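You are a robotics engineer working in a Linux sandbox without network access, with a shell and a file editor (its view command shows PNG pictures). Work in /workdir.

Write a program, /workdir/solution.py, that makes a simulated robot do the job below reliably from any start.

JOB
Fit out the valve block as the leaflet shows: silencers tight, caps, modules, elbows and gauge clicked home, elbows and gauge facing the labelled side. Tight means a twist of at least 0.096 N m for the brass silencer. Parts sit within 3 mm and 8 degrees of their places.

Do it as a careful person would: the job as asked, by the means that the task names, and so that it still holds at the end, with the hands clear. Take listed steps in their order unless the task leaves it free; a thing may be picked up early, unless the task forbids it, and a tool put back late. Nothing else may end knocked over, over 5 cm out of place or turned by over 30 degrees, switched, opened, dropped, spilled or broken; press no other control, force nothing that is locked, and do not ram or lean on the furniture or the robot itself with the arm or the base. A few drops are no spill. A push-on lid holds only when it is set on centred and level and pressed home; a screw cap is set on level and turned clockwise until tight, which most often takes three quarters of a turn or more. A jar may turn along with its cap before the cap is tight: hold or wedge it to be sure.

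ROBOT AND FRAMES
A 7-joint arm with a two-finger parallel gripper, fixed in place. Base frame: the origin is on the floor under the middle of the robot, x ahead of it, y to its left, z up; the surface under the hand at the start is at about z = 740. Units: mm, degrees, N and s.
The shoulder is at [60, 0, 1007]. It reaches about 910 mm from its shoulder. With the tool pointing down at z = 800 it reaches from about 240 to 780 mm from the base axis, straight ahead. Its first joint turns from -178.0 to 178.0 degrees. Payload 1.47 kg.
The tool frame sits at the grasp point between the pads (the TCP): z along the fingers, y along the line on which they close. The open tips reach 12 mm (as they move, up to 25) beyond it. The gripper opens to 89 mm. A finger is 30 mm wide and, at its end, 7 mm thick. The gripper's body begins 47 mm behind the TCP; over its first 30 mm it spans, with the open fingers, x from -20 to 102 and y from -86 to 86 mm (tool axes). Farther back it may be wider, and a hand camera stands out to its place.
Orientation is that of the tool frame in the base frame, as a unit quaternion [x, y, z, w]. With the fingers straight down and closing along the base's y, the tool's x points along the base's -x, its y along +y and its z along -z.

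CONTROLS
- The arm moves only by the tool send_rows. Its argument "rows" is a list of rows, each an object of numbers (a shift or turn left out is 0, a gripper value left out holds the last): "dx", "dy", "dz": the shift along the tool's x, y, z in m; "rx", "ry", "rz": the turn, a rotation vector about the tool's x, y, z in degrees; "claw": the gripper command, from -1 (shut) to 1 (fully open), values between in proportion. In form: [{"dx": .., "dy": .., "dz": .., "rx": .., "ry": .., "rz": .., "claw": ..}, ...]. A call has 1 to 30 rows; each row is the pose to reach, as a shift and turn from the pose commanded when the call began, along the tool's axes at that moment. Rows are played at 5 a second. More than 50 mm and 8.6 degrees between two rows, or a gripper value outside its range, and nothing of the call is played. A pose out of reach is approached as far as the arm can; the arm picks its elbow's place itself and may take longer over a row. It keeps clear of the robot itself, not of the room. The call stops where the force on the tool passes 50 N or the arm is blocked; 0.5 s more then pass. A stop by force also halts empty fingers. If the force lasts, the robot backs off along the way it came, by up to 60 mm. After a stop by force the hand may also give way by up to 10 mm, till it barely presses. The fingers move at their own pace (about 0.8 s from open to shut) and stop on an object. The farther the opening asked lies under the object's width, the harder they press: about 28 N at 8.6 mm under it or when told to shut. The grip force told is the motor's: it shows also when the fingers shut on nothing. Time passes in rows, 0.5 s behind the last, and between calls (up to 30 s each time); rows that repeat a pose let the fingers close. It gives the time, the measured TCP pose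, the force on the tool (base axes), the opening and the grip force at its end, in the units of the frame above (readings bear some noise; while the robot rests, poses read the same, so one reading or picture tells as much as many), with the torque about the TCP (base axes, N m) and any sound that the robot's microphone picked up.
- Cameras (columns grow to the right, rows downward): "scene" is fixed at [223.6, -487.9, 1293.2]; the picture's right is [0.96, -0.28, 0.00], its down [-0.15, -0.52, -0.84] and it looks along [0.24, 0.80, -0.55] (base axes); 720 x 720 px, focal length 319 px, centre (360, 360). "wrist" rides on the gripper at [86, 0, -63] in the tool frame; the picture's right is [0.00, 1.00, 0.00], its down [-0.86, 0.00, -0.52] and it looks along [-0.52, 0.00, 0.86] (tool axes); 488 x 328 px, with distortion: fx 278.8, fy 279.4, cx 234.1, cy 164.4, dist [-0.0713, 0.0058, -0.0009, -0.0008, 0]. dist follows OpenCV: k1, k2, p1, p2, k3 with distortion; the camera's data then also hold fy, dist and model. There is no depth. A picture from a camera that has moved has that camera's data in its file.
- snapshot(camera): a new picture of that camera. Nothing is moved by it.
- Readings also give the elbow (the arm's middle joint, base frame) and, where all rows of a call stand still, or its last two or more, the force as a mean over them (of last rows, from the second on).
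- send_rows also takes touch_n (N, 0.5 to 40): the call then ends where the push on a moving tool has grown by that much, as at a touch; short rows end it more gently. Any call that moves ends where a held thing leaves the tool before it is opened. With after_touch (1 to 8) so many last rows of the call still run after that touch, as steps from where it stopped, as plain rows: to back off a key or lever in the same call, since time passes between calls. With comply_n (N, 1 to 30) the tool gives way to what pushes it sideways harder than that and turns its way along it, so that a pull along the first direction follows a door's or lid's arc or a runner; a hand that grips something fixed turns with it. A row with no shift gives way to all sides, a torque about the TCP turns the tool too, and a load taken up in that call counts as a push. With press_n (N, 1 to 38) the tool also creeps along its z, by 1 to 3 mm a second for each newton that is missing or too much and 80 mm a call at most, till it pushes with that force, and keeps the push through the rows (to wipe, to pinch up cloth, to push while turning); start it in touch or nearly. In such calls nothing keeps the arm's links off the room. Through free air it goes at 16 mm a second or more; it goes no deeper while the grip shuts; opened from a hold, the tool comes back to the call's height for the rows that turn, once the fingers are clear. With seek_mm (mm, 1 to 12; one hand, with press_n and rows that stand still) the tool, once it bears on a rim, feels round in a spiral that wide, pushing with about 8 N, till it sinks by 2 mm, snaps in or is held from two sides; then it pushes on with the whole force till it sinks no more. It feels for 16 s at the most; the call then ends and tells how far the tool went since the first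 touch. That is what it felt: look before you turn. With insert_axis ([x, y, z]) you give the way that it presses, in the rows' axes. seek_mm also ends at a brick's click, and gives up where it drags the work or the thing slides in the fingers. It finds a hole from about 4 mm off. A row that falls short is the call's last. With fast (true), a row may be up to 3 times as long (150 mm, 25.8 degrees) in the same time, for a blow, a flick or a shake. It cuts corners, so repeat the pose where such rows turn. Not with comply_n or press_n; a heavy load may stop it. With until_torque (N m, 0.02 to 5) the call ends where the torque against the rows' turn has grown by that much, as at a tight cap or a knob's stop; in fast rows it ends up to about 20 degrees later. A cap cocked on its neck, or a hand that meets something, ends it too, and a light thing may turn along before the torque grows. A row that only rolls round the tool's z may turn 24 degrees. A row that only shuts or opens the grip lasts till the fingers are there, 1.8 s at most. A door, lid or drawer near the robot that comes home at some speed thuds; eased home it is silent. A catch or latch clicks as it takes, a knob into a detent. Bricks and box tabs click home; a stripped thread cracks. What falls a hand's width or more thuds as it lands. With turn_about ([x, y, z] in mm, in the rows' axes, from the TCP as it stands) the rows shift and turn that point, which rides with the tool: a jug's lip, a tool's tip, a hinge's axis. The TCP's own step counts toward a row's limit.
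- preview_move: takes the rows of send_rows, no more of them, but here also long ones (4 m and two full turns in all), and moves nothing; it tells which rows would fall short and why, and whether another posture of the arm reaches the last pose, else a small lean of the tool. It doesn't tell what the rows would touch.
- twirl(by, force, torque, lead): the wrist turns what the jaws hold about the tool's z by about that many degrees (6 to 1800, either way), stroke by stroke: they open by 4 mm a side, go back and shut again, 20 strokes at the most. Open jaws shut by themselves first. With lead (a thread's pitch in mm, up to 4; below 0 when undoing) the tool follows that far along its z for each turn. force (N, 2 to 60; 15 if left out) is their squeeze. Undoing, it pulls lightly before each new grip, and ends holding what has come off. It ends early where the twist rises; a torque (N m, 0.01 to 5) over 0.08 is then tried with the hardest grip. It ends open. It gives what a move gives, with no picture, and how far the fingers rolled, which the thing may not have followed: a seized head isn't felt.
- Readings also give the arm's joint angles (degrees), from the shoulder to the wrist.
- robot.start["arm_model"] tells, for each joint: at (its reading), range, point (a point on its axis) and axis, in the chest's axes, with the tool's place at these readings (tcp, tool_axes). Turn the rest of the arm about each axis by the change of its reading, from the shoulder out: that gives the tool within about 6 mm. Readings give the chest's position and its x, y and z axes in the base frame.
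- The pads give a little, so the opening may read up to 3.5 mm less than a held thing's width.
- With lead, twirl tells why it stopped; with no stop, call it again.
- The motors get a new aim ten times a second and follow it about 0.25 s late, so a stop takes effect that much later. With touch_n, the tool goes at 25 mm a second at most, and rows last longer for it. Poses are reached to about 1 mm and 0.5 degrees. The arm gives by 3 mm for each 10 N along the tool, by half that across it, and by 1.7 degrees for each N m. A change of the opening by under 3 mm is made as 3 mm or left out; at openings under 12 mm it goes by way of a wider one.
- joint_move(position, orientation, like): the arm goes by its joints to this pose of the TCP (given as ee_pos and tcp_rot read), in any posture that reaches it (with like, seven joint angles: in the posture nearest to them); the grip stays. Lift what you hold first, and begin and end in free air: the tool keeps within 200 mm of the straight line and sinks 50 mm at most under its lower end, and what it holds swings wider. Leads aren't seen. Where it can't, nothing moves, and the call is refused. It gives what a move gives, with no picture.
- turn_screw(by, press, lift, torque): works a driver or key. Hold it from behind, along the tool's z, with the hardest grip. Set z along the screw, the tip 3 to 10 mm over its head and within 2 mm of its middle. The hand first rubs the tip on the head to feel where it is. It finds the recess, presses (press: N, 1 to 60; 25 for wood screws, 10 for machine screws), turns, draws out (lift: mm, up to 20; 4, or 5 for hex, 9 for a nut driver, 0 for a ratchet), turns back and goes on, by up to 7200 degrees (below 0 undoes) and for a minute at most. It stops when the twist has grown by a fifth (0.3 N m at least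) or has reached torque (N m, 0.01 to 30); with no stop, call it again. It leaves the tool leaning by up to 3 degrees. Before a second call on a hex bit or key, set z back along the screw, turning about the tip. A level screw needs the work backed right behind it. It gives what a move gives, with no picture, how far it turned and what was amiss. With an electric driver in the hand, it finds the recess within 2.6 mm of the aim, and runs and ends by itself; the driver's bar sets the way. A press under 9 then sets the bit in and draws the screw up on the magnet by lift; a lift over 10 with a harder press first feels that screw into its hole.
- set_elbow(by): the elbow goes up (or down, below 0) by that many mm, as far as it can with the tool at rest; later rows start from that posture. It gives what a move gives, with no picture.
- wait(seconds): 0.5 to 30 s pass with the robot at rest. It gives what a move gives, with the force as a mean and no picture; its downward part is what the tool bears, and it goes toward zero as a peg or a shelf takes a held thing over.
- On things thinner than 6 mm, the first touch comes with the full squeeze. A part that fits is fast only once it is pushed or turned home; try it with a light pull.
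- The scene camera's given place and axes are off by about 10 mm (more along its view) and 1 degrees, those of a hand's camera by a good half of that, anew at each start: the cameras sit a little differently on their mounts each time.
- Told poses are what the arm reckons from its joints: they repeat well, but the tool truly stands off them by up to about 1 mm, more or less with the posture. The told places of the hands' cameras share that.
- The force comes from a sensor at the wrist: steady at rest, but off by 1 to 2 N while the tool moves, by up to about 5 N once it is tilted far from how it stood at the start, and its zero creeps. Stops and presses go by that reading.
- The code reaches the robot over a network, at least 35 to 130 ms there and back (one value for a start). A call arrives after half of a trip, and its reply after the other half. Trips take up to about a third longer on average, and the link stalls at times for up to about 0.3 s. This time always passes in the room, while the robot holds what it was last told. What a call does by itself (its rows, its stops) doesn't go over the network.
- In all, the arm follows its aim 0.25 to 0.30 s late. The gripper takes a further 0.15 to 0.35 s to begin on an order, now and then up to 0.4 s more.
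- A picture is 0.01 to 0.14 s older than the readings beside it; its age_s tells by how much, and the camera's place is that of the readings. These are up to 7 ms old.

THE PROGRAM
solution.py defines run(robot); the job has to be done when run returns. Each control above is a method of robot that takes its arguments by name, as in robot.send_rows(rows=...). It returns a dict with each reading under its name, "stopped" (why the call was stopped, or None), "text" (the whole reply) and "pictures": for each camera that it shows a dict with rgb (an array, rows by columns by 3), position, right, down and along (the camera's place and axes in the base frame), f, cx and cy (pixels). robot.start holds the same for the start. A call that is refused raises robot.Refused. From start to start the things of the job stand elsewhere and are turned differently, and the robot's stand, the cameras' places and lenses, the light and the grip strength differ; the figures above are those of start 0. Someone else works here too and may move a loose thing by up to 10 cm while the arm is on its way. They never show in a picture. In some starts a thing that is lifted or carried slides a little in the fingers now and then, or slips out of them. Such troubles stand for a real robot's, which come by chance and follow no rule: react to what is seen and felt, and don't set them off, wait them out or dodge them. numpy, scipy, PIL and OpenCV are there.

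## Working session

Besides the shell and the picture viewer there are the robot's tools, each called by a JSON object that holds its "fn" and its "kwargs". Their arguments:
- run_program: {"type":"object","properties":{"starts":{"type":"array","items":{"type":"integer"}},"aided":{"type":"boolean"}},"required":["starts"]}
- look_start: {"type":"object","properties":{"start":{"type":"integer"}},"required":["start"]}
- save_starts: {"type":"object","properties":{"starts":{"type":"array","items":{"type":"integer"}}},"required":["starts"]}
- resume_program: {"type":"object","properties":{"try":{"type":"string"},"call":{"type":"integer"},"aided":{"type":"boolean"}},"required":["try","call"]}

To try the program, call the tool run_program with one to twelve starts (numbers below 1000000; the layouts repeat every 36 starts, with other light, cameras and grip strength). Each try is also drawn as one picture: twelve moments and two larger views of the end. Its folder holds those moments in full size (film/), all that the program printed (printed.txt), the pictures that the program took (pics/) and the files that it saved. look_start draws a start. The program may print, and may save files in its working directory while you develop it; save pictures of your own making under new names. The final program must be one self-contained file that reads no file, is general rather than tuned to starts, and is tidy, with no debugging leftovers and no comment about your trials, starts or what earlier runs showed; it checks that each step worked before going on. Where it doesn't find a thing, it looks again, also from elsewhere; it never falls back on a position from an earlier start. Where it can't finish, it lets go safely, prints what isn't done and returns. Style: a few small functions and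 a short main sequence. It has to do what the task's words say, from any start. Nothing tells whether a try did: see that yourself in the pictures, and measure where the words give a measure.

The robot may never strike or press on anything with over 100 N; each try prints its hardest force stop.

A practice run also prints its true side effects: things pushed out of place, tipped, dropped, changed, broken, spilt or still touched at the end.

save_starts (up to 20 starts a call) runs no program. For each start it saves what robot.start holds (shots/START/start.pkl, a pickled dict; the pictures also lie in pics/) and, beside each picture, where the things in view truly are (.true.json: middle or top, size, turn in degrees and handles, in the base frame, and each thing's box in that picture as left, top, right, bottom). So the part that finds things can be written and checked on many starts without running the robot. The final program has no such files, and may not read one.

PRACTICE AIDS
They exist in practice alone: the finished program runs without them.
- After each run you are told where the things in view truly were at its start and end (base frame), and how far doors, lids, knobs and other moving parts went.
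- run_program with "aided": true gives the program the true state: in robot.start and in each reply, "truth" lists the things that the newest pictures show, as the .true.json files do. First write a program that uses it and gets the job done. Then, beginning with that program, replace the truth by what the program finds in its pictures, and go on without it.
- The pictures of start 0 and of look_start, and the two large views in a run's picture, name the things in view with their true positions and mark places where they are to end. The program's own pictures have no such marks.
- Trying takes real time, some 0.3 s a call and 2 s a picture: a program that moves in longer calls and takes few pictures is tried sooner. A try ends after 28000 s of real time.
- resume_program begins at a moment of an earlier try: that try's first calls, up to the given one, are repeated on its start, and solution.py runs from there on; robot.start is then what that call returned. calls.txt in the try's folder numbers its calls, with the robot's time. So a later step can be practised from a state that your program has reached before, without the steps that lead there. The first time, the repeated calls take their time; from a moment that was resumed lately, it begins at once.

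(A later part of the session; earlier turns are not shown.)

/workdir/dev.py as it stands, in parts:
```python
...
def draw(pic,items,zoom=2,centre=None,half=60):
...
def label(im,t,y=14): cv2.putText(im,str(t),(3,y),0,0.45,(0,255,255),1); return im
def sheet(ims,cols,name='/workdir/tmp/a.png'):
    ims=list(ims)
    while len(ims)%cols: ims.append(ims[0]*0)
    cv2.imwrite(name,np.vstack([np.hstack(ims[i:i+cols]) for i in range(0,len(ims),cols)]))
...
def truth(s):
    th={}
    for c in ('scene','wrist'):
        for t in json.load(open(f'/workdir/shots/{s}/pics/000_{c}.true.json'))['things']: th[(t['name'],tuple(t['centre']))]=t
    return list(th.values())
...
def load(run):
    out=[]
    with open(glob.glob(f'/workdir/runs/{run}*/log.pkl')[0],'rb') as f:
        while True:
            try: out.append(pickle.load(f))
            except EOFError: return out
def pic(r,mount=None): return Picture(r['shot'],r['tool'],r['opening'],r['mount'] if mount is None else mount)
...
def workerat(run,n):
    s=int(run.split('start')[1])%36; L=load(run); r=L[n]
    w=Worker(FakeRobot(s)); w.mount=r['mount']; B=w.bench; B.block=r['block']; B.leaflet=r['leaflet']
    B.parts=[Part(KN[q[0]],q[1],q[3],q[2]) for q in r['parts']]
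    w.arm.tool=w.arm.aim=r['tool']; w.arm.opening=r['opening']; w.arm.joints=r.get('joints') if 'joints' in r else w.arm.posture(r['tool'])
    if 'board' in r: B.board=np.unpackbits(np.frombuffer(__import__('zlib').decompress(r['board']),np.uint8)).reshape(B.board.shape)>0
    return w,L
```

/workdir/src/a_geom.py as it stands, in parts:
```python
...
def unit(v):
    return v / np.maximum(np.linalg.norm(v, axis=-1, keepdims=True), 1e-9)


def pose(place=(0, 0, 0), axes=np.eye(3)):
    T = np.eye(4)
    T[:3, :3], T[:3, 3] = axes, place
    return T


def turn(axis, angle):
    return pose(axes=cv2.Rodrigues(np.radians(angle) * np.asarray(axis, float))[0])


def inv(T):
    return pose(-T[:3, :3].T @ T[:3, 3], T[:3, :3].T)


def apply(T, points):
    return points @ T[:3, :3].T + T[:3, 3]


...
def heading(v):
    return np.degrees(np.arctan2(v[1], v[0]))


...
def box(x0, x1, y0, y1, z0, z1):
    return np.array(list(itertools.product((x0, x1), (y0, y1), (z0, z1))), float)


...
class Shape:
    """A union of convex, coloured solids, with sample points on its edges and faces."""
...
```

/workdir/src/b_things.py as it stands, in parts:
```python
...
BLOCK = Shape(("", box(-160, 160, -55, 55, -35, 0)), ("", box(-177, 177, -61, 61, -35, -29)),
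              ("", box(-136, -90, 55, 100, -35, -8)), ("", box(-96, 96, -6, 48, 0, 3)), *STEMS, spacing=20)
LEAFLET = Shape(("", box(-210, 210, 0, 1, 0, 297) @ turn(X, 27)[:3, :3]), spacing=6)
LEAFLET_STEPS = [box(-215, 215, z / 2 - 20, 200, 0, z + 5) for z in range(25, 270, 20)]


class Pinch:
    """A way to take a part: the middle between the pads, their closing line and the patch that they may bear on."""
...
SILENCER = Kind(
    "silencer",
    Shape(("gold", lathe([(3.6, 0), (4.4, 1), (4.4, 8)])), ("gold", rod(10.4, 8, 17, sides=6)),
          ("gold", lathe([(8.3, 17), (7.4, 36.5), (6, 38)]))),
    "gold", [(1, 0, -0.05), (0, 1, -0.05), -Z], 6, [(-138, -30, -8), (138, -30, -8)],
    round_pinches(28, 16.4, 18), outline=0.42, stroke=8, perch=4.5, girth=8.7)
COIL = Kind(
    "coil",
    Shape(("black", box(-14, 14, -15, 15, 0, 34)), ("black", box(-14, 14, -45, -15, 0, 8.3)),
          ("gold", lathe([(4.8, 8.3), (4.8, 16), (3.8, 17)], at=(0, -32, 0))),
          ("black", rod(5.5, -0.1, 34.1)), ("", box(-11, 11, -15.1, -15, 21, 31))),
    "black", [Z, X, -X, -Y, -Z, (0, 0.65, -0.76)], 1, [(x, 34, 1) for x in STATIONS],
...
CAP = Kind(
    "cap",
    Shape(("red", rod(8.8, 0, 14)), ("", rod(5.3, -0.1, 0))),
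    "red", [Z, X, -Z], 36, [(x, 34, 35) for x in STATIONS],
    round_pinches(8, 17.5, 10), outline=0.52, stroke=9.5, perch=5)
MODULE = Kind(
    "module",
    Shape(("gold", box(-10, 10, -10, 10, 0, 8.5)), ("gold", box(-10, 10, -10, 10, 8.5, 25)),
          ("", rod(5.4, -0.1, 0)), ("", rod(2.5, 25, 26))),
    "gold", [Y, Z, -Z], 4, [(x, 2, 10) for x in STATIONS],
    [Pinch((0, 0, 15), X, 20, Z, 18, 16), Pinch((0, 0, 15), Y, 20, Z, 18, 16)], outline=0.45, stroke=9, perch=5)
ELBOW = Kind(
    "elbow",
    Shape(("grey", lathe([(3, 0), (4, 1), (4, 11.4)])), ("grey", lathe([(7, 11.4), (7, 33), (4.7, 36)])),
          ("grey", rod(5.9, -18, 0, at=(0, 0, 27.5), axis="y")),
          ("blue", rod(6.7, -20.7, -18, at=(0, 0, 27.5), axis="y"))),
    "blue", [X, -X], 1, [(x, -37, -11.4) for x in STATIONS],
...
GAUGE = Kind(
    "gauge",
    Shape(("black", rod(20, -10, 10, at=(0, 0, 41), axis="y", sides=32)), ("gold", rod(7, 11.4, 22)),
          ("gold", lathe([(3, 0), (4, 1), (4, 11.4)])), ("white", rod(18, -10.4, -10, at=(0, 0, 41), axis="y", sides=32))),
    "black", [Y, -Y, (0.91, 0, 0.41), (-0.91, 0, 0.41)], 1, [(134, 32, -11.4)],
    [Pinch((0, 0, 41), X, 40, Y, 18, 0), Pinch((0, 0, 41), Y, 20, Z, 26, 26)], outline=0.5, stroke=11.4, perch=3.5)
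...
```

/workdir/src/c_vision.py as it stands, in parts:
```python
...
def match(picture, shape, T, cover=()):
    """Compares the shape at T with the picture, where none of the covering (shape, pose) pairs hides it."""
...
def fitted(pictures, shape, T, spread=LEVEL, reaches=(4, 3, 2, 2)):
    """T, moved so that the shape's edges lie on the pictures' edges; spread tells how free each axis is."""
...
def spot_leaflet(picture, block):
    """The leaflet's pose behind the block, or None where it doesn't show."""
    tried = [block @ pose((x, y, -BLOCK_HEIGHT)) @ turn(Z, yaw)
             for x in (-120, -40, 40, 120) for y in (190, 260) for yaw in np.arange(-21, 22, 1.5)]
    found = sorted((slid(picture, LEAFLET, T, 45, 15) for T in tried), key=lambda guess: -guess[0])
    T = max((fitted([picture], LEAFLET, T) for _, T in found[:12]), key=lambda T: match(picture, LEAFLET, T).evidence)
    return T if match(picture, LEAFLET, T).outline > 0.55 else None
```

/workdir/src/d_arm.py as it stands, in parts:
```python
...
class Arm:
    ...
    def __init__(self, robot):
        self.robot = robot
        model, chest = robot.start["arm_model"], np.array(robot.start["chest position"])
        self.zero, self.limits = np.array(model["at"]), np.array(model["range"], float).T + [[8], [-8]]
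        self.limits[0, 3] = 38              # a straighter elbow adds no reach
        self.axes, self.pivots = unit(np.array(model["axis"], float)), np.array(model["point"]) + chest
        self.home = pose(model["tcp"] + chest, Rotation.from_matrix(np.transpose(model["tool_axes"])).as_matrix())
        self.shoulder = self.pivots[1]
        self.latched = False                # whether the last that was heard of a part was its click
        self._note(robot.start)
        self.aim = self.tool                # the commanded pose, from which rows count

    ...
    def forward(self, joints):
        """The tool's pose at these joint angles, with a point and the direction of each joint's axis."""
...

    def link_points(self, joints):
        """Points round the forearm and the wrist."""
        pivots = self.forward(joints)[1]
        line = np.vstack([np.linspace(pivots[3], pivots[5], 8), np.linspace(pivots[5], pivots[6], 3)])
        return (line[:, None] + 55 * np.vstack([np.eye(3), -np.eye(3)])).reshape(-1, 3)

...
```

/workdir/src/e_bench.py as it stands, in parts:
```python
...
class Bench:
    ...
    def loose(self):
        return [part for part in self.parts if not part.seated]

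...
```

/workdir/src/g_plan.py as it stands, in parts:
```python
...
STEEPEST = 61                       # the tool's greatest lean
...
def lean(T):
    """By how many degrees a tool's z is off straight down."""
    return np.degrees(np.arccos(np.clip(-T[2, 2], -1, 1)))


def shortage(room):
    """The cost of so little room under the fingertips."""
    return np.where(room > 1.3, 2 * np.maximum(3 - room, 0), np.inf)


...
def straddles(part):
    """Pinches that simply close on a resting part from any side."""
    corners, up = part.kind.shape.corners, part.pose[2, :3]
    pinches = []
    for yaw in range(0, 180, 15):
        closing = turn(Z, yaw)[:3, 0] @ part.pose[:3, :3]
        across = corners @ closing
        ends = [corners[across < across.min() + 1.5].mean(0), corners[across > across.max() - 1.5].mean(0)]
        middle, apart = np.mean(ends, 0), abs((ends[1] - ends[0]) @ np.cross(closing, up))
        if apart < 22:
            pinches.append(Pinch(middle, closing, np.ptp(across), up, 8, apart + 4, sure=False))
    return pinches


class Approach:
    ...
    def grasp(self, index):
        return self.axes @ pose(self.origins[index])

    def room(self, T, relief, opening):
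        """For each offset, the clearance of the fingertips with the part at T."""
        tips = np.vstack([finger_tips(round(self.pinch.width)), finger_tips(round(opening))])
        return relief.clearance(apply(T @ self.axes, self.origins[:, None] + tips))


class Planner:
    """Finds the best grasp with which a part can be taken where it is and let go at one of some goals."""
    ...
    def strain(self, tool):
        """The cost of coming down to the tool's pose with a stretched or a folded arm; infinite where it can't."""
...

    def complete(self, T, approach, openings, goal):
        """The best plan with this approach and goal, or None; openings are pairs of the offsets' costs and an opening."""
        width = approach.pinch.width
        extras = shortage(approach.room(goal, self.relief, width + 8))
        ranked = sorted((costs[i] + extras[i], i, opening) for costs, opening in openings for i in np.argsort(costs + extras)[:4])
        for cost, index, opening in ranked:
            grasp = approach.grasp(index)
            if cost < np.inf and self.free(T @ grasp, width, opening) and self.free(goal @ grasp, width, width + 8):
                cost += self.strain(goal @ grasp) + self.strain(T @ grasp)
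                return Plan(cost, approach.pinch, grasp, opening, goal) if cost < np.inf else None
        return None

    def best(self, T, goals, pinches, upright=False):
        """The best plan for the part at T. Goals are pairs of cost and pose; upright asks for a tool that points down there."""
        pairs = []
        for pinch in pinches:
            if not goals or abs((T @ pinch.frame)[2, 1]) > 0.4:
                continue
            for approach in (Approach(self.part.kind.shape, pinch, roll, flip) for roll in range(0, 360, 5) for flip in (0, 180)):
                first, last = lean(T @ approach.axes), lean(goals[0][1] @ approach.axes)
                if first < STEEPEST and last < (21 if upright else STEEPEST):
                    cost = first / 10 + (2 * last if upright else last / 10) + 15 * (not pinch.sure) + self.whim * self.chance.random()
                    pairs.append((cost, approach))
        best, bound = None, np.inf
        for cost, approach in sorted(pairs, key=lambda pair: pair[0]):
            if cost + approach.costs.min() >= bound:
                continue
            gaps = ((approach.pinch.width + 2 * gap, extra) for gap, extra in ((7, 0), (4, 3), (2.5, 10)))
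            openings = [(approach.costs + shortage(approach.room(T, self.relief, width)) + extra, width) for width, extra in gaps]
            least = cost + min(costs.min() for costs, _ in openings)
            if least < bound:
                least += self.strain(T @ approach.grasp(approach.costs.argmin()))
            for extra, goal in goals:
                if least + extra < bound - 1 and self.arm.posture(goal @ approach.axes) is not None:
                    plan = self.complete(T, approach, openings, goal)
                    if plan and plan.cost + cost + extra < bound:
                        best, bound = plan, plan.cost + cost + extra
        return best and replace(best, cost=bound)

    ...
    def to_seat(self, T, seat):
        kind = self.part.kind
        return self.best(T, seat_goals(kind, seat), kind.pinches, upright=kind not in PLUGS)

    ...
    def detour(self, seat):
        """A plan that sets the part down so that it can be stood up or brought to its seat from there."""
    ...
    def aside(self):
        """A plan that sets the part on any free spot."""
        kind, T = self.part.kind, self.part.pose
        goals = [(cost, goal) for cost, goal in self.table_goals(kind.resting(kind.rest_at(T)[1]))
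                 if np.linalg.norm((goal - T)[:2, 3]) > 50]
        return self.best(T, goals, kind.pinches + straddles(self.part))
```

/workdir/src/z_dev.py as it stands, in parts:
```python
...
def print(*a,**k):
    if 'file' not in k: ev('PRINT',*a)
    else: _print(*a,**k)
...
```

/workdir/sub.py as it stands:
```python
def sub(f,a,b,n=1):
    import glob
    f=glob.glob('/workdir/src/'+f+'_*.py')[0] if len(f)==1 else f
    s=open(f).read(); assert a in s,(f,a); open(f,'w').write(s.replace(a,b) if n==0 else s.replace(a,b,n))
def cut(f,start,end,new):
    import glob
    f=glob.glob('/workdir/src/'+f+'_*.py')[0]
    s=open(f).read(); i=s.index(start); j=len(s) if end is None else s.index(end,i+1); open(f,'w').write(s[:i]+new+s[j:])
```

```bash
cd /workdir && cat src/i_*.py src/j_*.py src/z_dev.py; cat sub.py dev.py; cat tmp/c15.py; cat tmp/summ.sh
```

```text
# ---------------------------------------------------------------- fitting

TIGHT, SNUG = 0.13, 0.18            # N m; the twist that stays is somewhat less than the one that is reached
PITCH = 1
FEELERS = [(0, 0), (1.5, 0), (-1.5, 0), (0, 1.5), (0, -1.5), (3, 0), (-3, 0)]       # along and across the pads


def search(worker, kind):
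    """The loose part of this kind that is handiest; looks over the bench again while there is none."""
    for swerve in (0, 50, -50, 100, None):
        parts = [part for part in worker.bench.loose() if part.kind is kind]
        if parts:
            return min(parts, key=lambda part: np.linalg.norm(part.centre - worker.arm.tool[:3, 3]) + 150 * part.trouble)
        if swerve is not None:
            survey(worker, swerve, kind)
    raise Missing(f"no loose {kind.name} is to be seen")


def askew(part, seat):
    """By how many degrees the part is turned from the right way round."""
    step = 360 / part.kind.symmetry
    return 0 if part.kind in (SILENCER, CAP) else (heading((inv(seat) @ part.pose)[:3, 0]) + step / 2) % step - step / 2


def fetch(worker, kind, seat, whim):
    """Takes a loose part so that it can go into the seat, after standing it up or bringing it nearer if need be."""
    for _ in range(6):
        part = search(worker, kind)
        part.trouble += 1
        inspect(worker, part)
        planner = Planner(worker, part, whim)
        plan = planner.to_seat(part.pose, seat)
        if plan:
            take(worker, part, plan)
            return plan
        plan = planner.stand_up(part.pose) or planner.detour(seat)
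        if plan:
            move(worker, part, plan)
            part.trouble -= 1
        else:
            make_room(worker, part, whim)
    raise Setback(f"no {kind.name} can be brought to its seat")


def insert(worker, plan, seat):
    """Sets the held part into its port, or on its stem or pin, and feels round for it if it bears on a rim."""
    arm, kind = worker.arm, worker.held.kind
    plan.goal = pose((0, 0, seat[2, 3] - plan.goal[2, 3])) @ plan.goal
    tool = carry(worker, plan, kind.stroke + 6)
    across = unit(tool[:3, 1] * (1, 1, 0))
    for along, aside in FEELERS:
        arm.glide(pose(along * np.cross(across, Z) + aside * across + (kind.stroke + 6) * Z) @ tool)
        arm.lower(tool[2, 3] + kind.perch - 1.5, 9)
        short = arm.tool[2, 3] - tool[2, 3] - kind.perch
        if (kind not in PLUGS and short < 0.6 * (kind.stroke - kind.perch)) or (short < 4.5 and arm.confined()):
            worker.held.seated = True
            return
        arm.shift((tool[2, 3] + kind.stroke + 6 - arm.aim[2, 3]) * Z, 5)
    raise Setback(f"the {kind.name} does not go in")


def regrip(worker, part, seat):
    """Takes a part that stands in its seat from straight above, and turns it the right way round."""
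    arm, kind, wrong = worker.arm, part.kind, askew(part, seat)
    height = max((part.pose - seat)[2, 3], 0)
    upright = seat @ turn(Z, heading((inv(seat) @ part.pose)[:3, 0]))
    part.pose = pose(height * Z) @ upright
    plan = Planner(worker, part).best(part.pose, [(0, upright @ turn(Z, -wrong))], kind.pinches, upright=True)
    if plan is None:
        raise Setback(f"there is no way to take the {kind.name} in its seat")
    hover(worker, part, plan)
    grasp(worker, part, plan)
    steps = int(abs(wrong) / 20 + 0.95)
    for _ in range(steps):
        arm.glide(seat @ turn(Z, -wrong / steps) @ inv(seat) @ arm.aim)


def twirl(arm, by, torque):
    """Turns what the hand holds; gives the reason why it ended early, if it did."""
    stopped = arm.call("twirl", by=by, force=25, torque=torque, lead=PITCH)["stopped"]
    arm.aim = arm.tool
    return stopped


def screw(arm):
    """Turns what the hand holds until it is tight; tells whether it got so."""
    stopped = next(filter(None, (twirl(arm, 1200, TIGHT) for _ in range(3))), "")
    if "torque asked for" in stopped:
        twirl(arm, 60, SNUG)
    return "torque asked for" in stopped


def fasten(worker, seat):
    """Screws or presses the held part home; tells whether it was felt or heard to be so."""
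    arm, kind = worker.arm, worker.held.kind
    height = (arm.tool @ worker.hold - seat)[2, 3]
    if kind is SILENCER:
        arm.push(height, 3)
        return screw(arm)
    if not arm.latched:
        arm.push(height + 4, 6 if kind is COIL else 36)
    return arm.latched or kind is COIL


def occupant(worker, kind, seat, felt):
    """The part in the seat as two close views show it, however deep and turned; None if it is neither seen nor was felt."""
    bench, part = worker.bench, Part(kind, seat @ pose(kind.perch * Z), seated=True)
    bench.parts = [other for other in bench.parts
                   if other.kind is not kind or np.linalg.norm((other.centre - part.centre)[:2]) > 22] + [part]
    pictures = [worker.look(part.centre, heading(seat[:3, 1]) + swerve, 40, 170) for swerve in (-40, 40)]
    bench.parts.remove(part)
    tried = [seat @ pose(up * Z) @ turn(Z, yaw) for up in np.arange(0, kind.stroke, 3) for yaw in range(0, 360 // kind.symmetry, 12)]
    tried.sort(key=lambda T: -evidence(bench, replace(part, pose=T), pictures))
    part = likeliest(bench, part, tried[:3], pictures)
    if not any(map(kind.may_fit if felt else kind.fits, (bench.compare(picture, part) for picture in pictures))):
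        return None
    bench.parts.append(part)
    return part


def sits(part, seat):
    """Whether the part is in its place."""
    right = seat @ turn(Z, heading((inv(seat) @ part.pose)[:3, 0]) - askew(part, seat))
    return np.linalg.norm(part.centre - apply(right, part.kind.shape.centre)) < 3.5 and abs(askew(part, seat)) < 5


def fit(worker, kind, seat):
    """Fits a part of this kind into the seat, and tries again after each setback; tells whether it is home."""
    visited = home = False
    for attempt in range(14):
        try:
            part = occupant(worker, kind, seat, home) if visited else None
            if part and home and sits(part, seat):
                return True
            home = False
            if part:
                regrip(worker, part, seat)
            else:
                visited = False
                plan = fetch(worker, kind, seat, whim=3 * attempt)
                visited, worker.arm.latched = True, False
                insert(worker, plan, seat)
            if part or kind not in PLUGS:
                home = fasten(worker, seat)
            let_go(worker)
        except Missing as lack:
            print(f"Giving up: {lack}.")
            return False
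        except Setback as setback:
            print(f"Trying again: {setback}.")
            recover(worker)
    return False


# ---------------------------------------------------------------- the job

def stand_clear(worker):
    """Takes the hand up and away from the work."""
    point = apply(worker.bench.block, np.array([0, -60, 0]))
    with suppress(Setback):
        worker.look(point, worker.bearing(point), 20, 330)


def run(robot):
    worker = Worker(robot)
    steps = [(kind, place) for kind in KINDS for place in kind.seats]
    try:
        calibrate(worker, find_block(worker))
        survey(worker)
        while steps:
            kind, place = steps[0]
            if not fit(worker, kind, worker.bench.block @ pose(place)):
                raise Setback(f"the {kind.name} could not be fitted")
            steps.pop(0)
    except Setback as setback:
        print(f"Stopping: {setback}.")
    if worker.bench.leaflet is not None:
        stand_clear(worker)
    print("Not fitted: " + ", ".join(kind.name for kind, _ in steps) if steps else "All parts are fitted.")


# ---- DEV
import pickle, time, traceback
np.set_printoptions(precision=2, suppress=True, linewidth=200)
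LOG = []
_photo = Worker.photograph
def photograph(self):
    shot = self.arm.robot.snapshot(camera="wrist")
    p = Picture(shot["pictures"]["wrist"], self.arm.tool, self.arm.opening, self.mount)
    b = self.bench
    rec = dict(shot=shot["pictures"]["wrist"], tool=self.arm.tool, opening=self.arm.opening, mount=self.mount, block=b.block, leaflet=b.leaflet,
               parts=[(q.kind.name, q.pose, q.seated, q.sharpness) for q in b.parts], hold=self.hold, held=self.held and self.held.kind.name, truth=shot.get('truth'), t=self.arm.reply['t'], joints=self.arm.joints, board=__import__('zlib').compress(np.packbits(b.board).tobytes()),
               where=[f.name for f in traceback.extract_stack()[-5:-1]])
    p.number = len(LOG); LOG.append(1)
    with open('log.pkl', 'ab') as f: pickle.dump(rec, f)
    return p
Worker.photograph = photograph
_call = Arm.call
STD = ('t','ee_pos','tcp_rot','force','wrist_torque','grip_width','grip_force','joint angles','elbow','chest position','chest axes','mean force')
def call(self, control, **a):
    try: r = _call(self, control, **a)
    except Setback as e:
        with open('trace.txt', 'a') as f: print('REFUSED', control, e, a, file=f)
        raise
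    extra = [l for l in r['text'].split('\n') if l.split(':')[0] not in STD and not l.startswith("joints allow")]
    o = {k: v for k, v in a.items() if k not in ('rows', 'position', 'orientation', 'like')}
    if 'like' in a: o['dq'] = np.round(np.array(r['joint angles']) - a['like']).astype(int).tolist()
    if 'rows' in a: o['n'] = len(a['rows']); o['last'] = [round(v * (1000 if k[0] == 'd' else 1), 1) for k, v in a['rows'][-1].items()]
    with open('trace.txt', 'a') as f:
        if 'heard' in r['text']: ev([l for l in extra if 'heard' in l])
        print(r['t'], 'p%d' % len(LOG), traceback.extract_stack()[-3].name, control, o, r['ee_pos'], 'F', r['force'], 'T', r['wrist_torque'], 'w', r['grip_width'], r['grip_force'], r['stopped'] or '', extra or '', file=f)
    return r
Arm.call = call
# EVENTS
WK=[]
_init=Worker.__init__
def init(self,robot): _init(self,robot); WK.append(self)
Worker.__init__=init
def ev(*a):
    with open('events.txt','a') as f: print('%.0f p%d'%(WK[0].arm.reply['t'],len(LOG)),*a,file=f)
_print=print
def print(*a,**k):
    if 'file' not in k: ev('PRINT',*a)
    else: _print(*a,**k)
def inblock(T):
    b=inv(WK[0].bench.block)@T; return '%s %s'%(b[:3,3].round(1),rotvec(b).round(1))
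def heldat():
    w=WK[0]; return (inblock(w.arm.tool@w.hold) if w.hold is not None else 'tcp '+inblock(w.arm.tool))+' w%.1f'%w.arm.opening
def wrap(owner,name,after,before=None):
    f=globals()[name] if owner is None else getattr(owner,name)
    def g(*a,**k):
        b=before(*a,**k) if before else None; t=time.process_time()
        r=f(*a,**k); ev(name,after(r,b,*a,**k),*(['(%.0fs)'%(time.process_time()-t)] if name=='best' else [])); return r
    if owner is None: globals()[name]=g
    else: setattr(owner,name,g)
wrap(None,'calibrate',lambda r,b,w,*a:(w.bench.block[:3,3],heading(w.bench.block[:3,0]).round(2),w.mount[:3,3]))
wrap(None,'survey',lambda r,b,w,*a:[sum(p.kind is k for p in w.bench.loose()) for k in KINDS])
wrap(None,'look_around',lambda r,b,w,*a:[sum(p.kind is k for p in w.bench.loose()) for k in KINDS])
wrap(None,'inspect',lambda r,b,w,p:'%s %s up %s yaw %.0f'%(p.kind.name,p.centre.round(1),p.pose[2,:3],heading(p.pose[:3,0])))
wrap(Planner,'detour',lambda r,b,*a:'%s (%.0fs)'%(bool(r),time.process_time()-b),lambda *a:time.process_time())
wrap(Planner,'aside',lambda r,b,*a:bool(r))
wrap(None,'hover',lambda x,b,w,p,r:'cost %.0f w%.1f open %.0f sure %d lean %.0f %.0f goal %s'%(r.cost,r.pinch.width,r.opening,r.pinch.sure,lean(p.pose@r.grasp),lean(r.goal@r.grasp),inblock(r.goal)))
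wrap(None,'grasp',lambda r,b,*a:heldat())
def _d(r,b,w):
    c=pose(w.held.kind.shape.centre); return '%s %s'%((w.hold@c-b@c)[:3,3],rotvec(w.hold@inv(b)).round(1))
wrap(None,'check_grip',_d,lambda w:w.hold)
wrap(Arm,'lower',lambda r,b,*a:'%s %s'%(r,heldat()))
wrap(Arm,'push',lambda r,b,s,*a:'%s %s %s'%(np.round(a,1),s.latched,heldat()))
wrap(None,'screw',lambda r,b,*a:'%s %s'%(r,heldat()))
wrap(Arm,'confined',lambda r,b,*a:r)
wrap(None,'occupant',lambda r,b,w,k,seat,felt:r and '%s %s'%((inv(seat)@r.pose)[:3,3],rotvec(inv(seat)@r.pose).round(1)))
wrap(None,'fit',lambda r,b,w,k,seat:'======== %s %s'%(k.name,r))
_run=run
def run(robot):
    try: _run(robot)
    except Exception: ev(traceback.format_exc())
def sub(f,a,b,n=1):
    import glob
    f=glob.glob('/workdir/src/'+f+'_*.py')[0] if len(f)==1 else f
    s=open(f).read(); assert a in s,(f,a); open(f,'w').write(s.replace(a,b) if n==0 else s.replace(a,b,n))
def cut(f,start,end,new):
    import glob
    f=glob.glob('/workdir/src/'+f+'_*.py')[0]
    s=open(f).read(); i=s.index(start); j=len(s) if end is None else s.index(end,i+1); open(f,'w').write(s[:i]+new+s[j:])
import os; os.environ['OMP_NUM_THREADS']=os.environ['OPENBLAS_NUM_THREADS']='1'
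import glob,pickle,json,time
for f in sorted(glob.glob('/workdir/src/[a-y]_*.py')): exec(compile(open(f).read(),f,'exec'))
np.set_printoptions(precision=2,suppress=True,linewidth=180)
def toolof(r): return pose(r['ee_pos'],Rotation.from_quat(r['tcp_rot']).as_matrix())
def draw(pic,items,zoom=2,centre=None,half=60):
    if centre is None: M=np.array([[zoom,0,0],[0,zoom,0]],float); size=(int(CANVAS[0]*zoom),int(CANVAS[1]*zoom))
    else:
        c=pic.project(np.array(centre,float)).round(); M=np.array([[zoom,0,zoom*(half-c[0])],[0,zoom,zoom*(half-c[1])]],float); size=(int(2*half*zoom),)*2
    im=pic.rgb.copy(); im[~pic.valid]=im[~pic.valid]//2+np.array([0,0,40],np.uint8)
    im=cv2.warpAffine(im,M,size,flags=cv2.INTER_CUBIC)[...,::-1]; im=(255*(im/255)**0.7).astype(np.uint8).copy()
    for k,(shape,T,*col) in enumerate(items):
        P,D=shape.seen_edges(apply(inv(T),pic.eye))
        for u in np.clip(pic.project(apply(T,P))@M[:,:2].T+M[:,2],-9999,9999): cv2.circle(im,tuple(map(int,u*8)),6,col[0] if col else (0,255,0),-1,cv2.LINE_AA,3)
    return im[::-1,::-1].copy()
def label(im,t,y=14): cv2.putText(im,str(t),(3,y),0,0.45,(0,255,255),1); return im
def sheet(ims,cols,name='/workdir/tmp/a.png'):
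    ims=list(ims)
    while len(ims)%cols: ims.append(ims[0]*0)
    cv2.imwrite(name,np.vstack([np.hstack(ims[i:i+cols]) for i in range(0,len(ims),cols)]))
def yawof(T): return np.degrees(np.arctan2(T[1,0],T[0,0]))
def startpic(s):
    d=pickle.load(open(f'/workdir/shots/{s}/start.pkl','rb')); return Picture(d['pictures']['wrist'],toolof(d),d['grip_width'],np.eye(4))
def truth(s):
    th={}
    for c in ('scene','wrist'):
        for t in json.load(open(f'/workdir/shots/{s}/pics/000_{c}.true.json'))['things']: th[(t['name'],tuple(t['centre']))]=t
    return list(th.values())
if os.path.exists('/workdir/tmp/a.png'): os.remove('/workdir/tmp/a.png')
KN={k.name:k for k in KINDS}
def load(run):
    out=[]
    with open(glob.glob(f'/workdir/runs/{run}*/log.pkl')[0],'rb') as f:
        while True:
            try: out.append(pickle.load(f))
            except EOFError: return out
def pic(r,mount=None): return Picture(r['shot'],r['tool'],r['opening'],r['mount'] if mount is None else mount)
class FakeRobot:
    def __init__(s,n): s.start=pickle.load(open(f'/workdir/shots/{n}/start.pkl','rb'))
def workerat(run,n):
    s=int(run.split('start')[1])%36; L=load(run); r=L[n]
    w=Worker(FakeRobot(s)); w.mount=r['mount']; B=w.bench; B.block=r['block']; B.leaflet=r['leaflet']
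    B.parts=[Part(KN[q[0]],q[1],q[3],q[2]) for q in r['parts']]
    w.arm.tool=w.arm.aim=r['tool']; w.arm.opening=r['opening']; w.arm.joints=r.get('joints') if 'joints' in r else w.arm.posture(r['tool'])
    if 'board' in r: B.board=np.unpackbits(np.frombuffer(__import__('zlib').decompress(r['board']),np.uint8)).reshape(B.board.shape)>0
    return w,L
exec(open('/workdir/dev.py').read())
for s,n,kind,si in [(2,144,ELBOW,1),(2,147,ELBOW,1),(9,171,ELBOW,0),(5,330,ELBOW,3),(4,125,MODULE,2),(0,201,ELBOW,0)]:
    w,L=workerat(f'015_start{s}',n); B=w.bench; c=pic(L[n-1]).onto((254,178),750)
    part=min(B.loose(),key=lambda q:np.linalg.norm(q.centre-c)); seat=B.block@pose(kind.seats[si]); P=Planner(w,part)
    t=time.time(); a=P.to_seat(part.pose,seat); b=None if a else P.stand_up(part.pose); t1=time.time()-t; d=P.detour(seat)
    print(s,n,part.kind.name,part.centre,part.pose[2,:3],bool(a),bool(b),'%.1f'%t1,d and ((inv(B.block)@d.goal)[:3,3],d.cost),'%.1fs'%(time.time()-t-t1))
for d in runs/$1_start*; do echo "== $d: $(grep -c 'fit =====.*True' $d/events.txt)"; grep -h -E "PRINT|pop|crack|thud|Traceback|Error" $d/events.txt | cut -d' ' -f3- | sed 's/PRINT //; s/Trying again: //' | sort | uniq -c | sort -rn | cut -c1-120; done
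```

```bash
cd /workdir && cat > tmp/e8.py <<'EOF'
exec(open('/workdir/sub.py').read())
sub('d','''        self.shoulder = self.pivots[1]
''','''        self.shoulder, self.wrist = self.pivots[1], apply(inv(self.home), self.pivots[5])
        self.span = np.linalg.norm(self.forward(self.limits[0])[1][5] - self.shoulder)
''')
sub('d','''    def link_points(self''','''    def spans(self, places, along):
        """Whether the arm is long enough for each of these places of the TCP, with the tool's z in this direction."""
        way = self.shoulder - places - self.wrist[2] * along
        return np.hypot(way @ along, np.linalg.norm(np.cross(way, along), axis=1) - np.hypot(*self.wrist[:2])) < self.span - 1

    def link_points(self''')
sub('g','''            gaps = ((approach.pinch.width + 2 * gap, extra) for gap, extra in ((7, 0), (4, 3), (2.5, 10)))
            openings = [(approach.costs + shortage(approach.room(T, self.relief, width)) + extra, width) for width, extra in gaps]
            least = cost + min(costs.min() for costs, _ in openings)
            if least < bound:
                least += self.strain(T @ approach.grasp(approach.costs.argmin()))
''','''            openings = self.openings(T, approach)
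            lowest = np.min([costs for costs, _ in openings], axis=0)
            least = cost + lowest.min()
            if least < bound:
                least += self.strain(T @ approach.grasp(lowest.argmin()))
''')
sub('g','''    def complete(self, T, approach, openings, goal):
        """The best plan with this approach and goal, or None; openings are pairs of the offsets' costs and an opening."""
''','''    def openings(self, T, approach):
        """For some openings of the hand: the cost of taking the part at T with each offset, and the opening."""
        axes = T @ approach.axes
        costs = np.where(self.arm.spans(apply(axes, approach.origins), axes[:3, 2]), approach.costs, np.inf)
        widths = ((approach.pinch.width + 2 * gap, extra) for gap, extra in ((7, 0), (4, 3), (2.5, 10)))
        return [(costs + shortage(approach.room(T, self.relief, width)) + extra, width) for width, extra in widths]

    def complete(self, T, approach, openings, goal):
        """The best plan with this approach and goal, or None."""
''')
EOF
python3 tmp/e8.py; tail -25 runs/018_start11/events.txt | cut -c1-170; grep -n "no way" runs/018_start11/events.txt | head -2
```

```text
1810 p130 inspect coil [755.2 529.6 756.5] up [ 0. -0.  1.] yaw -15
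1810 p130 aside False
1810 p130 PRINT Trying again: there is no way to take the coil.
1839 p132 look_around [0, 1, 4, 4, 4, 1]
1860 p134 inspect coil [754.9 529.5 756.5] up [ 0. -0.  1.] yaw -15
1860 p134 detour False (6s)
1888 p136 inspect coil [754.8 529.3 756.5] up [ 0. -0.  1.] yaw -15
1888 p136 aside False
1888 p136 PRINT Trying again: there is no way to take the coil.
1919 p138 look_around [0, 1, 4, 4, 4, 1]
1940 p140 inspect coil [755.3 529.5 756.5] up [ 0. -0.  1.] yaw -15
1940 p140 detour False (5s)
1968 p142 inspect coil [755.  529.5 756.5] up [ 0. -0.  1.] yaw -15
1968 p142 aside False
1968 p142 PRINT Trying again: there is no way to take the coil.
1998 p144 look_around [0, 1, 4, 4, 4, 1]
2020 p146 inspect coil [755.  529.6 756.5] up [ 0. -0.  1.] yaw -15
2020 p146 detour False (5s)
2049 p148 inspect coil [754.8 529.3 756.5] up [ 0. -0.  1.] yaw -15
2049 p148 aside False
2049 p148 PRINT Trying again: there is no way to take the coil.
2078 p150 look_around [0, 1, 4, 4, 4, 1]
2078 p150 fit ======== coil False
2078 p150 PRINT Stopping: the coil could not be fitted.
2090 p151 PRINT Not fitted: coil, cap, cap, cap, cap, module, module, module, module, elbow, elbow, elbow, elbow, gauge
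76:1011 p70 PRINT Trying again: there is no way to take the coil.
82:1093 p76 PRINT Trying again: there is no way to take the coil.
```

```bash
cd /workdir && cat > tmp/c20.py <<'EOF'
exec(open('/workdir/dev.py').read())
w,L=workerat('018_start11',148); B=w.bench; print(w.arm.span,w.arm.wrist)
part=[q for q in B.loose() if q.kind is COIL][0]; print(part.centre)
seat=B.block@pose(COIL.seats[3]); P=Planner(w,part)
def show(n,p,t): print(n,p and ('%.0f'%p.cost,p.pinch.width,p.pinch.sure,lean(part.pose@p.grasp).round(),(part.pose@p.grasp)[:3,3],(inv(B.block)@p.goal)[:3,3]),'%.1fs'%(time.time()-t))
t=time.time(); show('seat',P.to_seat(part.pose,seat),t)
t=time.time(); show('detour',P.detour(seat),t)
t=time.time(); show('aside',P.aside(),t)
base=part.pose.copy()
for d in (0,5,10,15,20):
  out=[]
  for yaw in (0,45,90,135,180,270):
    part.pose=pose(base[:3,3]+d*unit((base[:3,3]-w.arm.shoulder)*(1,1,0)))@turn(Z,yaw)@pose(axes=base[:3,:3]); P=Planner(w,part); a=P.aside(); out.append(a and round(a.cost))
  print(d,np.linalg.norm((part.centre-w.arm.shoulder)[:2]).round(),out)
EOF
python3 tmp/c20.py; python3 tmp/c15.py
```

```text
643.2110167229549 [  41.04  -64.06 -246.82]
[754.79 529.32 756.5 ]
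seat None 0.1s
detour None 1.9s
aside None 1.5s
0 876.0 [None, 47, None, 50, None, 69]
5 881.0 [None, 52, None, 57, None, None]
10 886.0 [None, 56, None, None, None, None]
15 891.0 [None, None, None, None, None, None]
20 896.0 [None, None, None, None, None, None]
2 144 elbow [ 641.44 -386.54  746.94] [ 1.  0. -0.] False False 0.1 (array([100.99, 133.06, -28.  ]), np.float64(70.9536049012272)) 9.9s
2 147 elbow [ 570.25 -270.21  746.94] [ 1.  0. -0.] False False 0.1 (array([100.99, 133.06, -28.  ]), np.float64(40.14953297209859)) 5.9s
9 171 elbow [366.5  156.76 746.83] [ 1.  0. -0.] False False 0.2 None 18.8s
5 330 elbow [620.98 171.41 745.69] [ 1.  0. -0.] False False 0.1 (array([ 67.81, 115.09, -28.  ]), np.float64(36.18280018783272)) 5.7s
4 125 module [ 99.68 579.85 750.31] [ 0.  1. -0.] False True 4.0 (array([-370.86, -100.83,  -25.  ]), np.float64(48.836064438272565)) 20.2s
0 201 elbow [332.94 148.46 746.78] [ 1.  0. -0.] False False 0.1 (array([ -79.16, -171.99,  -28.  ]), np.float64(48.620706338471095)) 7.4s
```

```bash
cd /workdir && cat > tmp/e9.py <<'EOF'
exec(open('/workdir/sub.py').read())
sub('g','''    """Pinches that simply close on a resting part from any side."""
    corners, up = part.kind.shape.corners, part.pose[2, :3]
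    pinches = []
    for yaw in range(0, 180, 15):
''','''    """Pinches that simply close on a resting part, or on its body alone, from any side."""
    shape, up = part.kind.shape, part.pose[2, :3]
    body = max(shape.solids, key=lambda points: ConvexHull(points).volume)
    pinches = []
    for corners, yaw in itertools.product((shape.corners, body), range(0, 180, 15)):
''')
EOF
python3 tmp/e9.py; python3 tmp/c20.py; cat > tmp/c21.py <<'EOF'
exec(open('/workdir/dev.py').read())
R=[]
for s in range(20):
    r=sorted([np.linalg.norm(np.array(t['centre'][:2])-(60,0)) for t in truth(s) if max(t['size'])<80])[::-1]; R.append(np.round(r[:4]).astype(int).tolist())
print(R)
EOF
python3 tmp/c21.py
```

```text
643.2110167229549 [  41.04  -64.06 -246.82]
[754.79 529.32 756.5 ]
seat None 0.2s
detour ('71', np.float64(39.22761649244916), False, np.float64(50.0), array([743.74, 528.84, 774.25]), array([-239.99,  -35.  ,  -34.9 ])) 9.5s
aside ('70', np.float64(39.22761649244916), False, np.float64(50.0), array([743.74, 528.84, 774.25]), array([-239.99,  -35.  ,  -34.9 ])) 4.4s
0 876.0 [70, 47, 69, 50, 68, 69]
5 881.0 [None, 52, None, 57, None, None]
10 886.0 [None, 56, None, 77, None, None]
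15 891.0 [None, None, None, None, None, None]
20 896.0 [None, None, None, None, None, None]
[[767, 641, 632, 503], [678, 627, 559, 557], [698, 618, 600, 522], [781, 754, 709, 703], [735, 727, 680, 665], [864, 798, 787, 753], [781, 556, 520, 503], [691, 660, 637, 571], [721, 713, 698, 685], [719, 658, 657, 652], [713, 691, 652, 642], [811, 774, 740, 707], [808, 687, 667, 642], [608, 584, 567, 561], [637, 575, 555, 506], [769, 672, 660, 653], [701, 668, 666, 659], [737, 725, 715, 711], [677, 622, 566, 500], [647, 638, 630, 566]]
```

```bash
cd /workdir && cat > tmp/c22.py <<'EOF'
exec(open('/workdir/dev.py').read())
import sys
if len(sys.argv)>1: STEEPEST=int(sys.argv[1])
w,L=workerat('018_start11',148); B=w.bench
part=[q for q in B.loose() if q.kind is COIL][0]; c=part.centre; d=unit((c-w.arm.shoulder)*(1,1,0))
for k,rs in ((SILENCER,[0]),(COIL,[0,1]),(CAP,[0,1]),(MODULE,[0,1]),(ELBOW,[0]),(GAUGE,[0])):
  for ri in rs:
    res=[]
    for r in (865,875):
      out=[]
      for yaw in (0,40,80,200):
        part.kind=k; part.pose=pose(np.r_[w.arm.shoulder[:2],B.table]+r*d)@turn(Z,yaw)@k.rests[ri]; P=Planner(w,part); a=P.aside(); out.append(a and round(a.cost))
      res.append(out)
    print(k.name,ri,res,flush=True)
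EOF
(python3 tmp/c22.py > tmp/o1.txt &  python3 tmp/c22.py 71 > tmp/o2.txt; wait); paste tmp/o1.txt tmp/o2.txt
```

```text
silencer 0 [[66, 63, 64, 52], [66, 66, 67, 54]]	silencer 0 [[66, 63, 62, 50], [66, 66, 67, 52]]
coil 0 [[None, 37, 44, 32], [None, 48, 74, 35]]	coil 0 [[None, 37, 44, 32], [None, 48, 74, 34]]
coil 1 [[59, 43, None, 42], [83, 52, None, 44]]	coil 1 [[59, 43, None, 42], [83, 52, None, 44]]
cap 0 [[35, 34, 34, 34], [37, 38, 38, 38]]	cap 0 [[35, 34, 34, 34], [37, 38, 38, 38]]
cap 1 [[51, 36, 52, 37], [53, 43, 55, 62]]	cap 1 [[51, 36, 52, 37], [53, 43, 55, 62]]
module 0 [[50, 43, 46, 48], [56, 46, 49, 64]]	module 0 [[50, 43, 46, 48], [56, 46, 49, 64]]
module 1 [[38, 34, 39, 38], [41, 38, 42, 42]]	module 1 [[38, 34, 39, 38], [41, 38, 42, 42]]
elbow 0 [[61, 53, 62, 50], [72, 70, 64, 51]]	elbow 0 [[61, 53, 62, 49], [72, 70, 64, 50]]
gauge 0 [[43, 33, 44, 52], [45, 35, 65, None]]	gauge 0 [[43, 33, 44, 52], [45, 35, 60, None]]
```

```bash
cd /workdir && cat > tmp/e10.py <<'EOF'
exec(open('/workdir/sub.py').read())
sub('g','''            pinches.append(Pinch(middle, closing, np.ptp(across), up, 8, apart + 4, sure=False))
''','''            length = max(8, 0.8 * min(np.ptp(end @ up) for end in ends))
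            pinches.append(Pinch(middle, closing, np.ptp(across), up, length, apart + 4, sure=False))
''')
sub('g','''        ends = [corners[across < across.min() + 1.5].mean(0), corners[across > across.max() - 1.5].mean(0)]
        middle, apart = np.mean(ends, 0), abs((ends[1] - ends[0]) @ np.cross(closing, up))
''','''        ends = corners[across < across.min() + 1.5], corners[across > across.max() - 1.5]
        left, right = (end.mean(0) for end in ends)
        apart = abs((right - left) @ np.cross(closing, up))
''')
sub('g','Pinch(middle, closing, np.ptp','Pinch((left + right) / 2, closing, np.ptp')
sub('b','''LEAFLET = Shape(("", box(-210, 210, 0, 1, 0, 297) @ turn(X, 27)[:3, :3]), spacing=6)
LEAFLET_STEPS = [box(-215, 215, z / 2 - 20, 200, 0, z + 5) for z in range(25, 270, 20)]
''','''SLOPE = turn(X, -27)                # of the leaflet, which stands on the table and leans back
LEAFLET = Shape(("", apply(SLOPE, box(-210, 210, 0, 1, 0, 297))), ("", apply(SLOPE, box(-200.5, 200.5, -0.2, 0, 8, 97))), spacing=6)
LEAFLET_STAND = Shape(("", np.vstack([LEAFLET.corners, LEAFLET.corners * (1, 1, 0)])), spacing=50)
LEAFLET_STEPS = [box(-214, 214, 0.46 * z - 2, 200, 0, z + 10) for z in range(0, 270, 10)]
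''')
EOF
python3 tmp/e10.py; python3 tmp/c22.py | grep -E "coil|gauge"; cat > tmp/c23.py <<'EOF'
exec(open('/workdir/dev.py').read())
ims=[]
for run in ['015_start2','018_start17','018_start6','018_start7','018_start10','018_start11','018_start12','018_start13','018_start14','018_start15','018_start16','015_start0','015_start1','015_start3','015_start4','015_start5','015_start8','015_start9']:
    L=load(run); last=L[-1]
    i=[n for n,r in enumerate(L) if 'find_block' in r['where'] and 'high_views' not in r['where']][-1]
    p=pic(L[i],last['mount']); t=time.time(); T=spot_leaflet(p,last['block']); t=time.time()-t
    f=lambda T:((inv(last['block'])@T)[:2,3].round(1),round(heading((inv(last['block'])@T)[:3,0]),1))
    print(run,i,f(last['leaflet']),T is not None and (f(T),round(match(p,LEAFLET,T).outline,2)),'%.0fs'%t)
    if len(ims)<4: ims.append(draw(p,[(LEAFLET,T)],1.5))
sheet(ims,2)
EOF
python3 tmp/c23.py
```

```text
coil 0 [[54, 38, 52, 32], [71, 48, 66, 35]]
coil 1 [[48, 49, 54, 42], [54, 51, 72, 44]]
gauge 0 [[50, 33, 50, 56], [53, 35, 52, None]]
015_start2 0 (array([-23.4, 214.9]), np.float64(-2.3)) ((array([-23.3, 210. ]), np.float64(-2.2)), np.float64(0.6)) 9s
018_start17 0 (array([-33.1, 226.8]), np.float64(0.2)) ((array([-34. , 231.9]), np.float64(-0.1)), np.float64(0.63)) 9s
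018_start6 0 (array([ 60.1, 197.1]), np.float64(-9.0)) ((array([ 49.9, 195.4]), np.float64(-8.9)), np.float64(0.55)) 8s
018_start7 0 (array([-91. , 222.1]), np.float64(8.3)) False 9sTraceback (most recent call last):
  File "/workdir/tmp/c23.py", line 9, in <module>
    if len(ims)<4: ims.append(draw(p,[(LEAFLET,T)],1.5))
                              ~~~~^^^^^^^^^^^^^^^^^^^^^
  File "<string>", line 13, in draw
  File "/workdir/src/a_geom.py", line 36, in inv
    return pose(-T[:3, :3].T @ T[:3, 3], T[:3, :3].T)
                 ~^^^^^^^^
TypeError: 'NoneType' object is not subscriptable
```

View /workdir/tmp/a.png

```text
The path /workdir/tmp/a.png does not exist. Please provide a valid path.
```

```bash
cd /workdir && python3 - <<'EOF'
exec(open('/workdir/dev.py').read())
for s in (2,17,6,7):
    print(s,[ (t['name'],t['centre'],t['size'],t.get('turn')) for t in truth(s) if max(t['size'])>150])
L=load('018_start6'); last=L[-1]; p=pic(L[0],last['mount'])
a=draw(p,[],1.6); b=draw(p,[(LEAFLET,last['leaflet'])],1.6)
sheet([a,b],2)
EOF
```

```text
2 []
17 []
6 []
7 []
```

View /workdir/tmp/a.png

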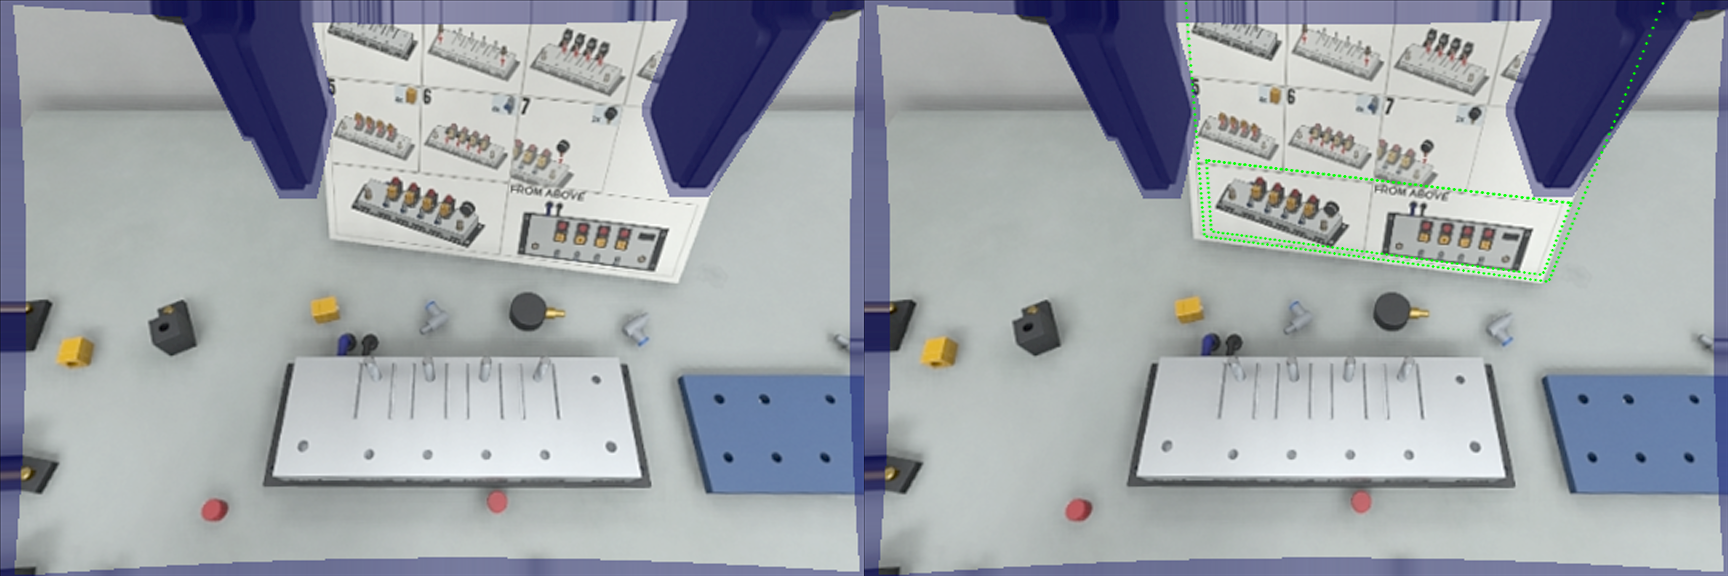

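```bash
cd /workdir && cat > tmp/e11.py <<'EOF'
exec(open('/workdir/sub.py').read())
cut('b','SLOPE = turn','LEAFLET_STAND','''LEAFLET = Shape(("", box(-210, 210, 0, 1, 0, 297) @ turn(X, 27)[:3, :3]), spacing=6)
''')
EOF
python3 tmp/e11.py; cat > tmp/c23.py <<'EOF'
exec(open('/workdir/dev.py').read())
ims=[]
for run in ['015_start2','018_start17','018_start6','018_start7','018_start10','018_start11','018_start12','018_start13','018_start14','018_start15','018_start16','015_start0','015_start1','015_start3','015_start4','015_start5','015_start8','015_start9']:
    L=load(run); last=L[-1]
    ps=[pic(r,last['mount']) for r in L[:12] if 'find_block' in r['where'] or 'calibrate' in r['where']]
    T0=last['leaflet']; t=time.time()
    c=[fitted(ps,LEAFLET,T0@pose((x,y,0))) for x in (-10,0,10) for y in (-9,0,9)]
    ev=[sum(match(p,LEAFLET,T,[(BLOCK,last['block'])]).evidence for p in ps) for T in c]; T=c[np.argmax(ev)]
    f=lambda T:np.r_[(inv(T0)@T)[:2,3],heading((inv(T0)@T)[:3,0])].round(1)
    alt=max([e for e,q in zip(ev,c) if np.linalg.norm((q-T)[:3,3])>4],default=0)
    print(run,len(ps),f(T),round(max(ev)),round(alt),'%.0fs'%(time.time()-t))
    p=ps[2]
    for x in (-200,200): ims.append(label(draw(ps[0],[(LEAFLET,T)],4,apply(T,np.array([x,0,0.])),22),run[4:]))
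sheet(ims,9)
EOF
python3 tmp/c23.py
```

```text
015_start2 9 [ 0.9 -5.   0. ] 3385 2844 1s
018_start17 9 [ 5.3 12.5  0.1] 2359 2021 1s
018_start6 9 [-8.1 -5.   0.4] 2516 1610 1s
018_start7 9 [4.8 7.9 0. ] 3342 2454 0s
018_start10 11 [ 5.5  6.3 -0. ] 2820 2046 1s
018_start11 9 [-8.2  7.7 -0.8] 2596 619 1s
018_start12 9 [-3.4  3.3 -0.4] 3137 2717 1s
018_start13 10 [-3.2 -1.3 -0.1] 2718 1629 1s
018_start14 9 [-16.7  -4.6   0.3] 2930 2332 1s
018_start15 9 [-6.1  7.1 -0.4] 3876 2954 0s
018_start16 9 [-4.6 -4.9  0.5] 4635 3039 0s
015_start0 9 [-10.7  -3.9  -0. ] 2714 1466 0s
015_start1 10 [-5.  -3.1 -0.2] 3850 1275 1s
015_start3 9 [-0.  -6.2  0. ] 4740 2943 1s
015_start4 9 [-2.4  2.   0.4] 2953 2943 1s
015_start5 9 [ 1.4  5.1 -0.5] 3553 2078 1s
015_start8 9 [ 5.3  2.1 -0.1] 3407 2316 1s
015_start9 9 [ 3.5  1.5 -0.1] 2252 2024 0s
```

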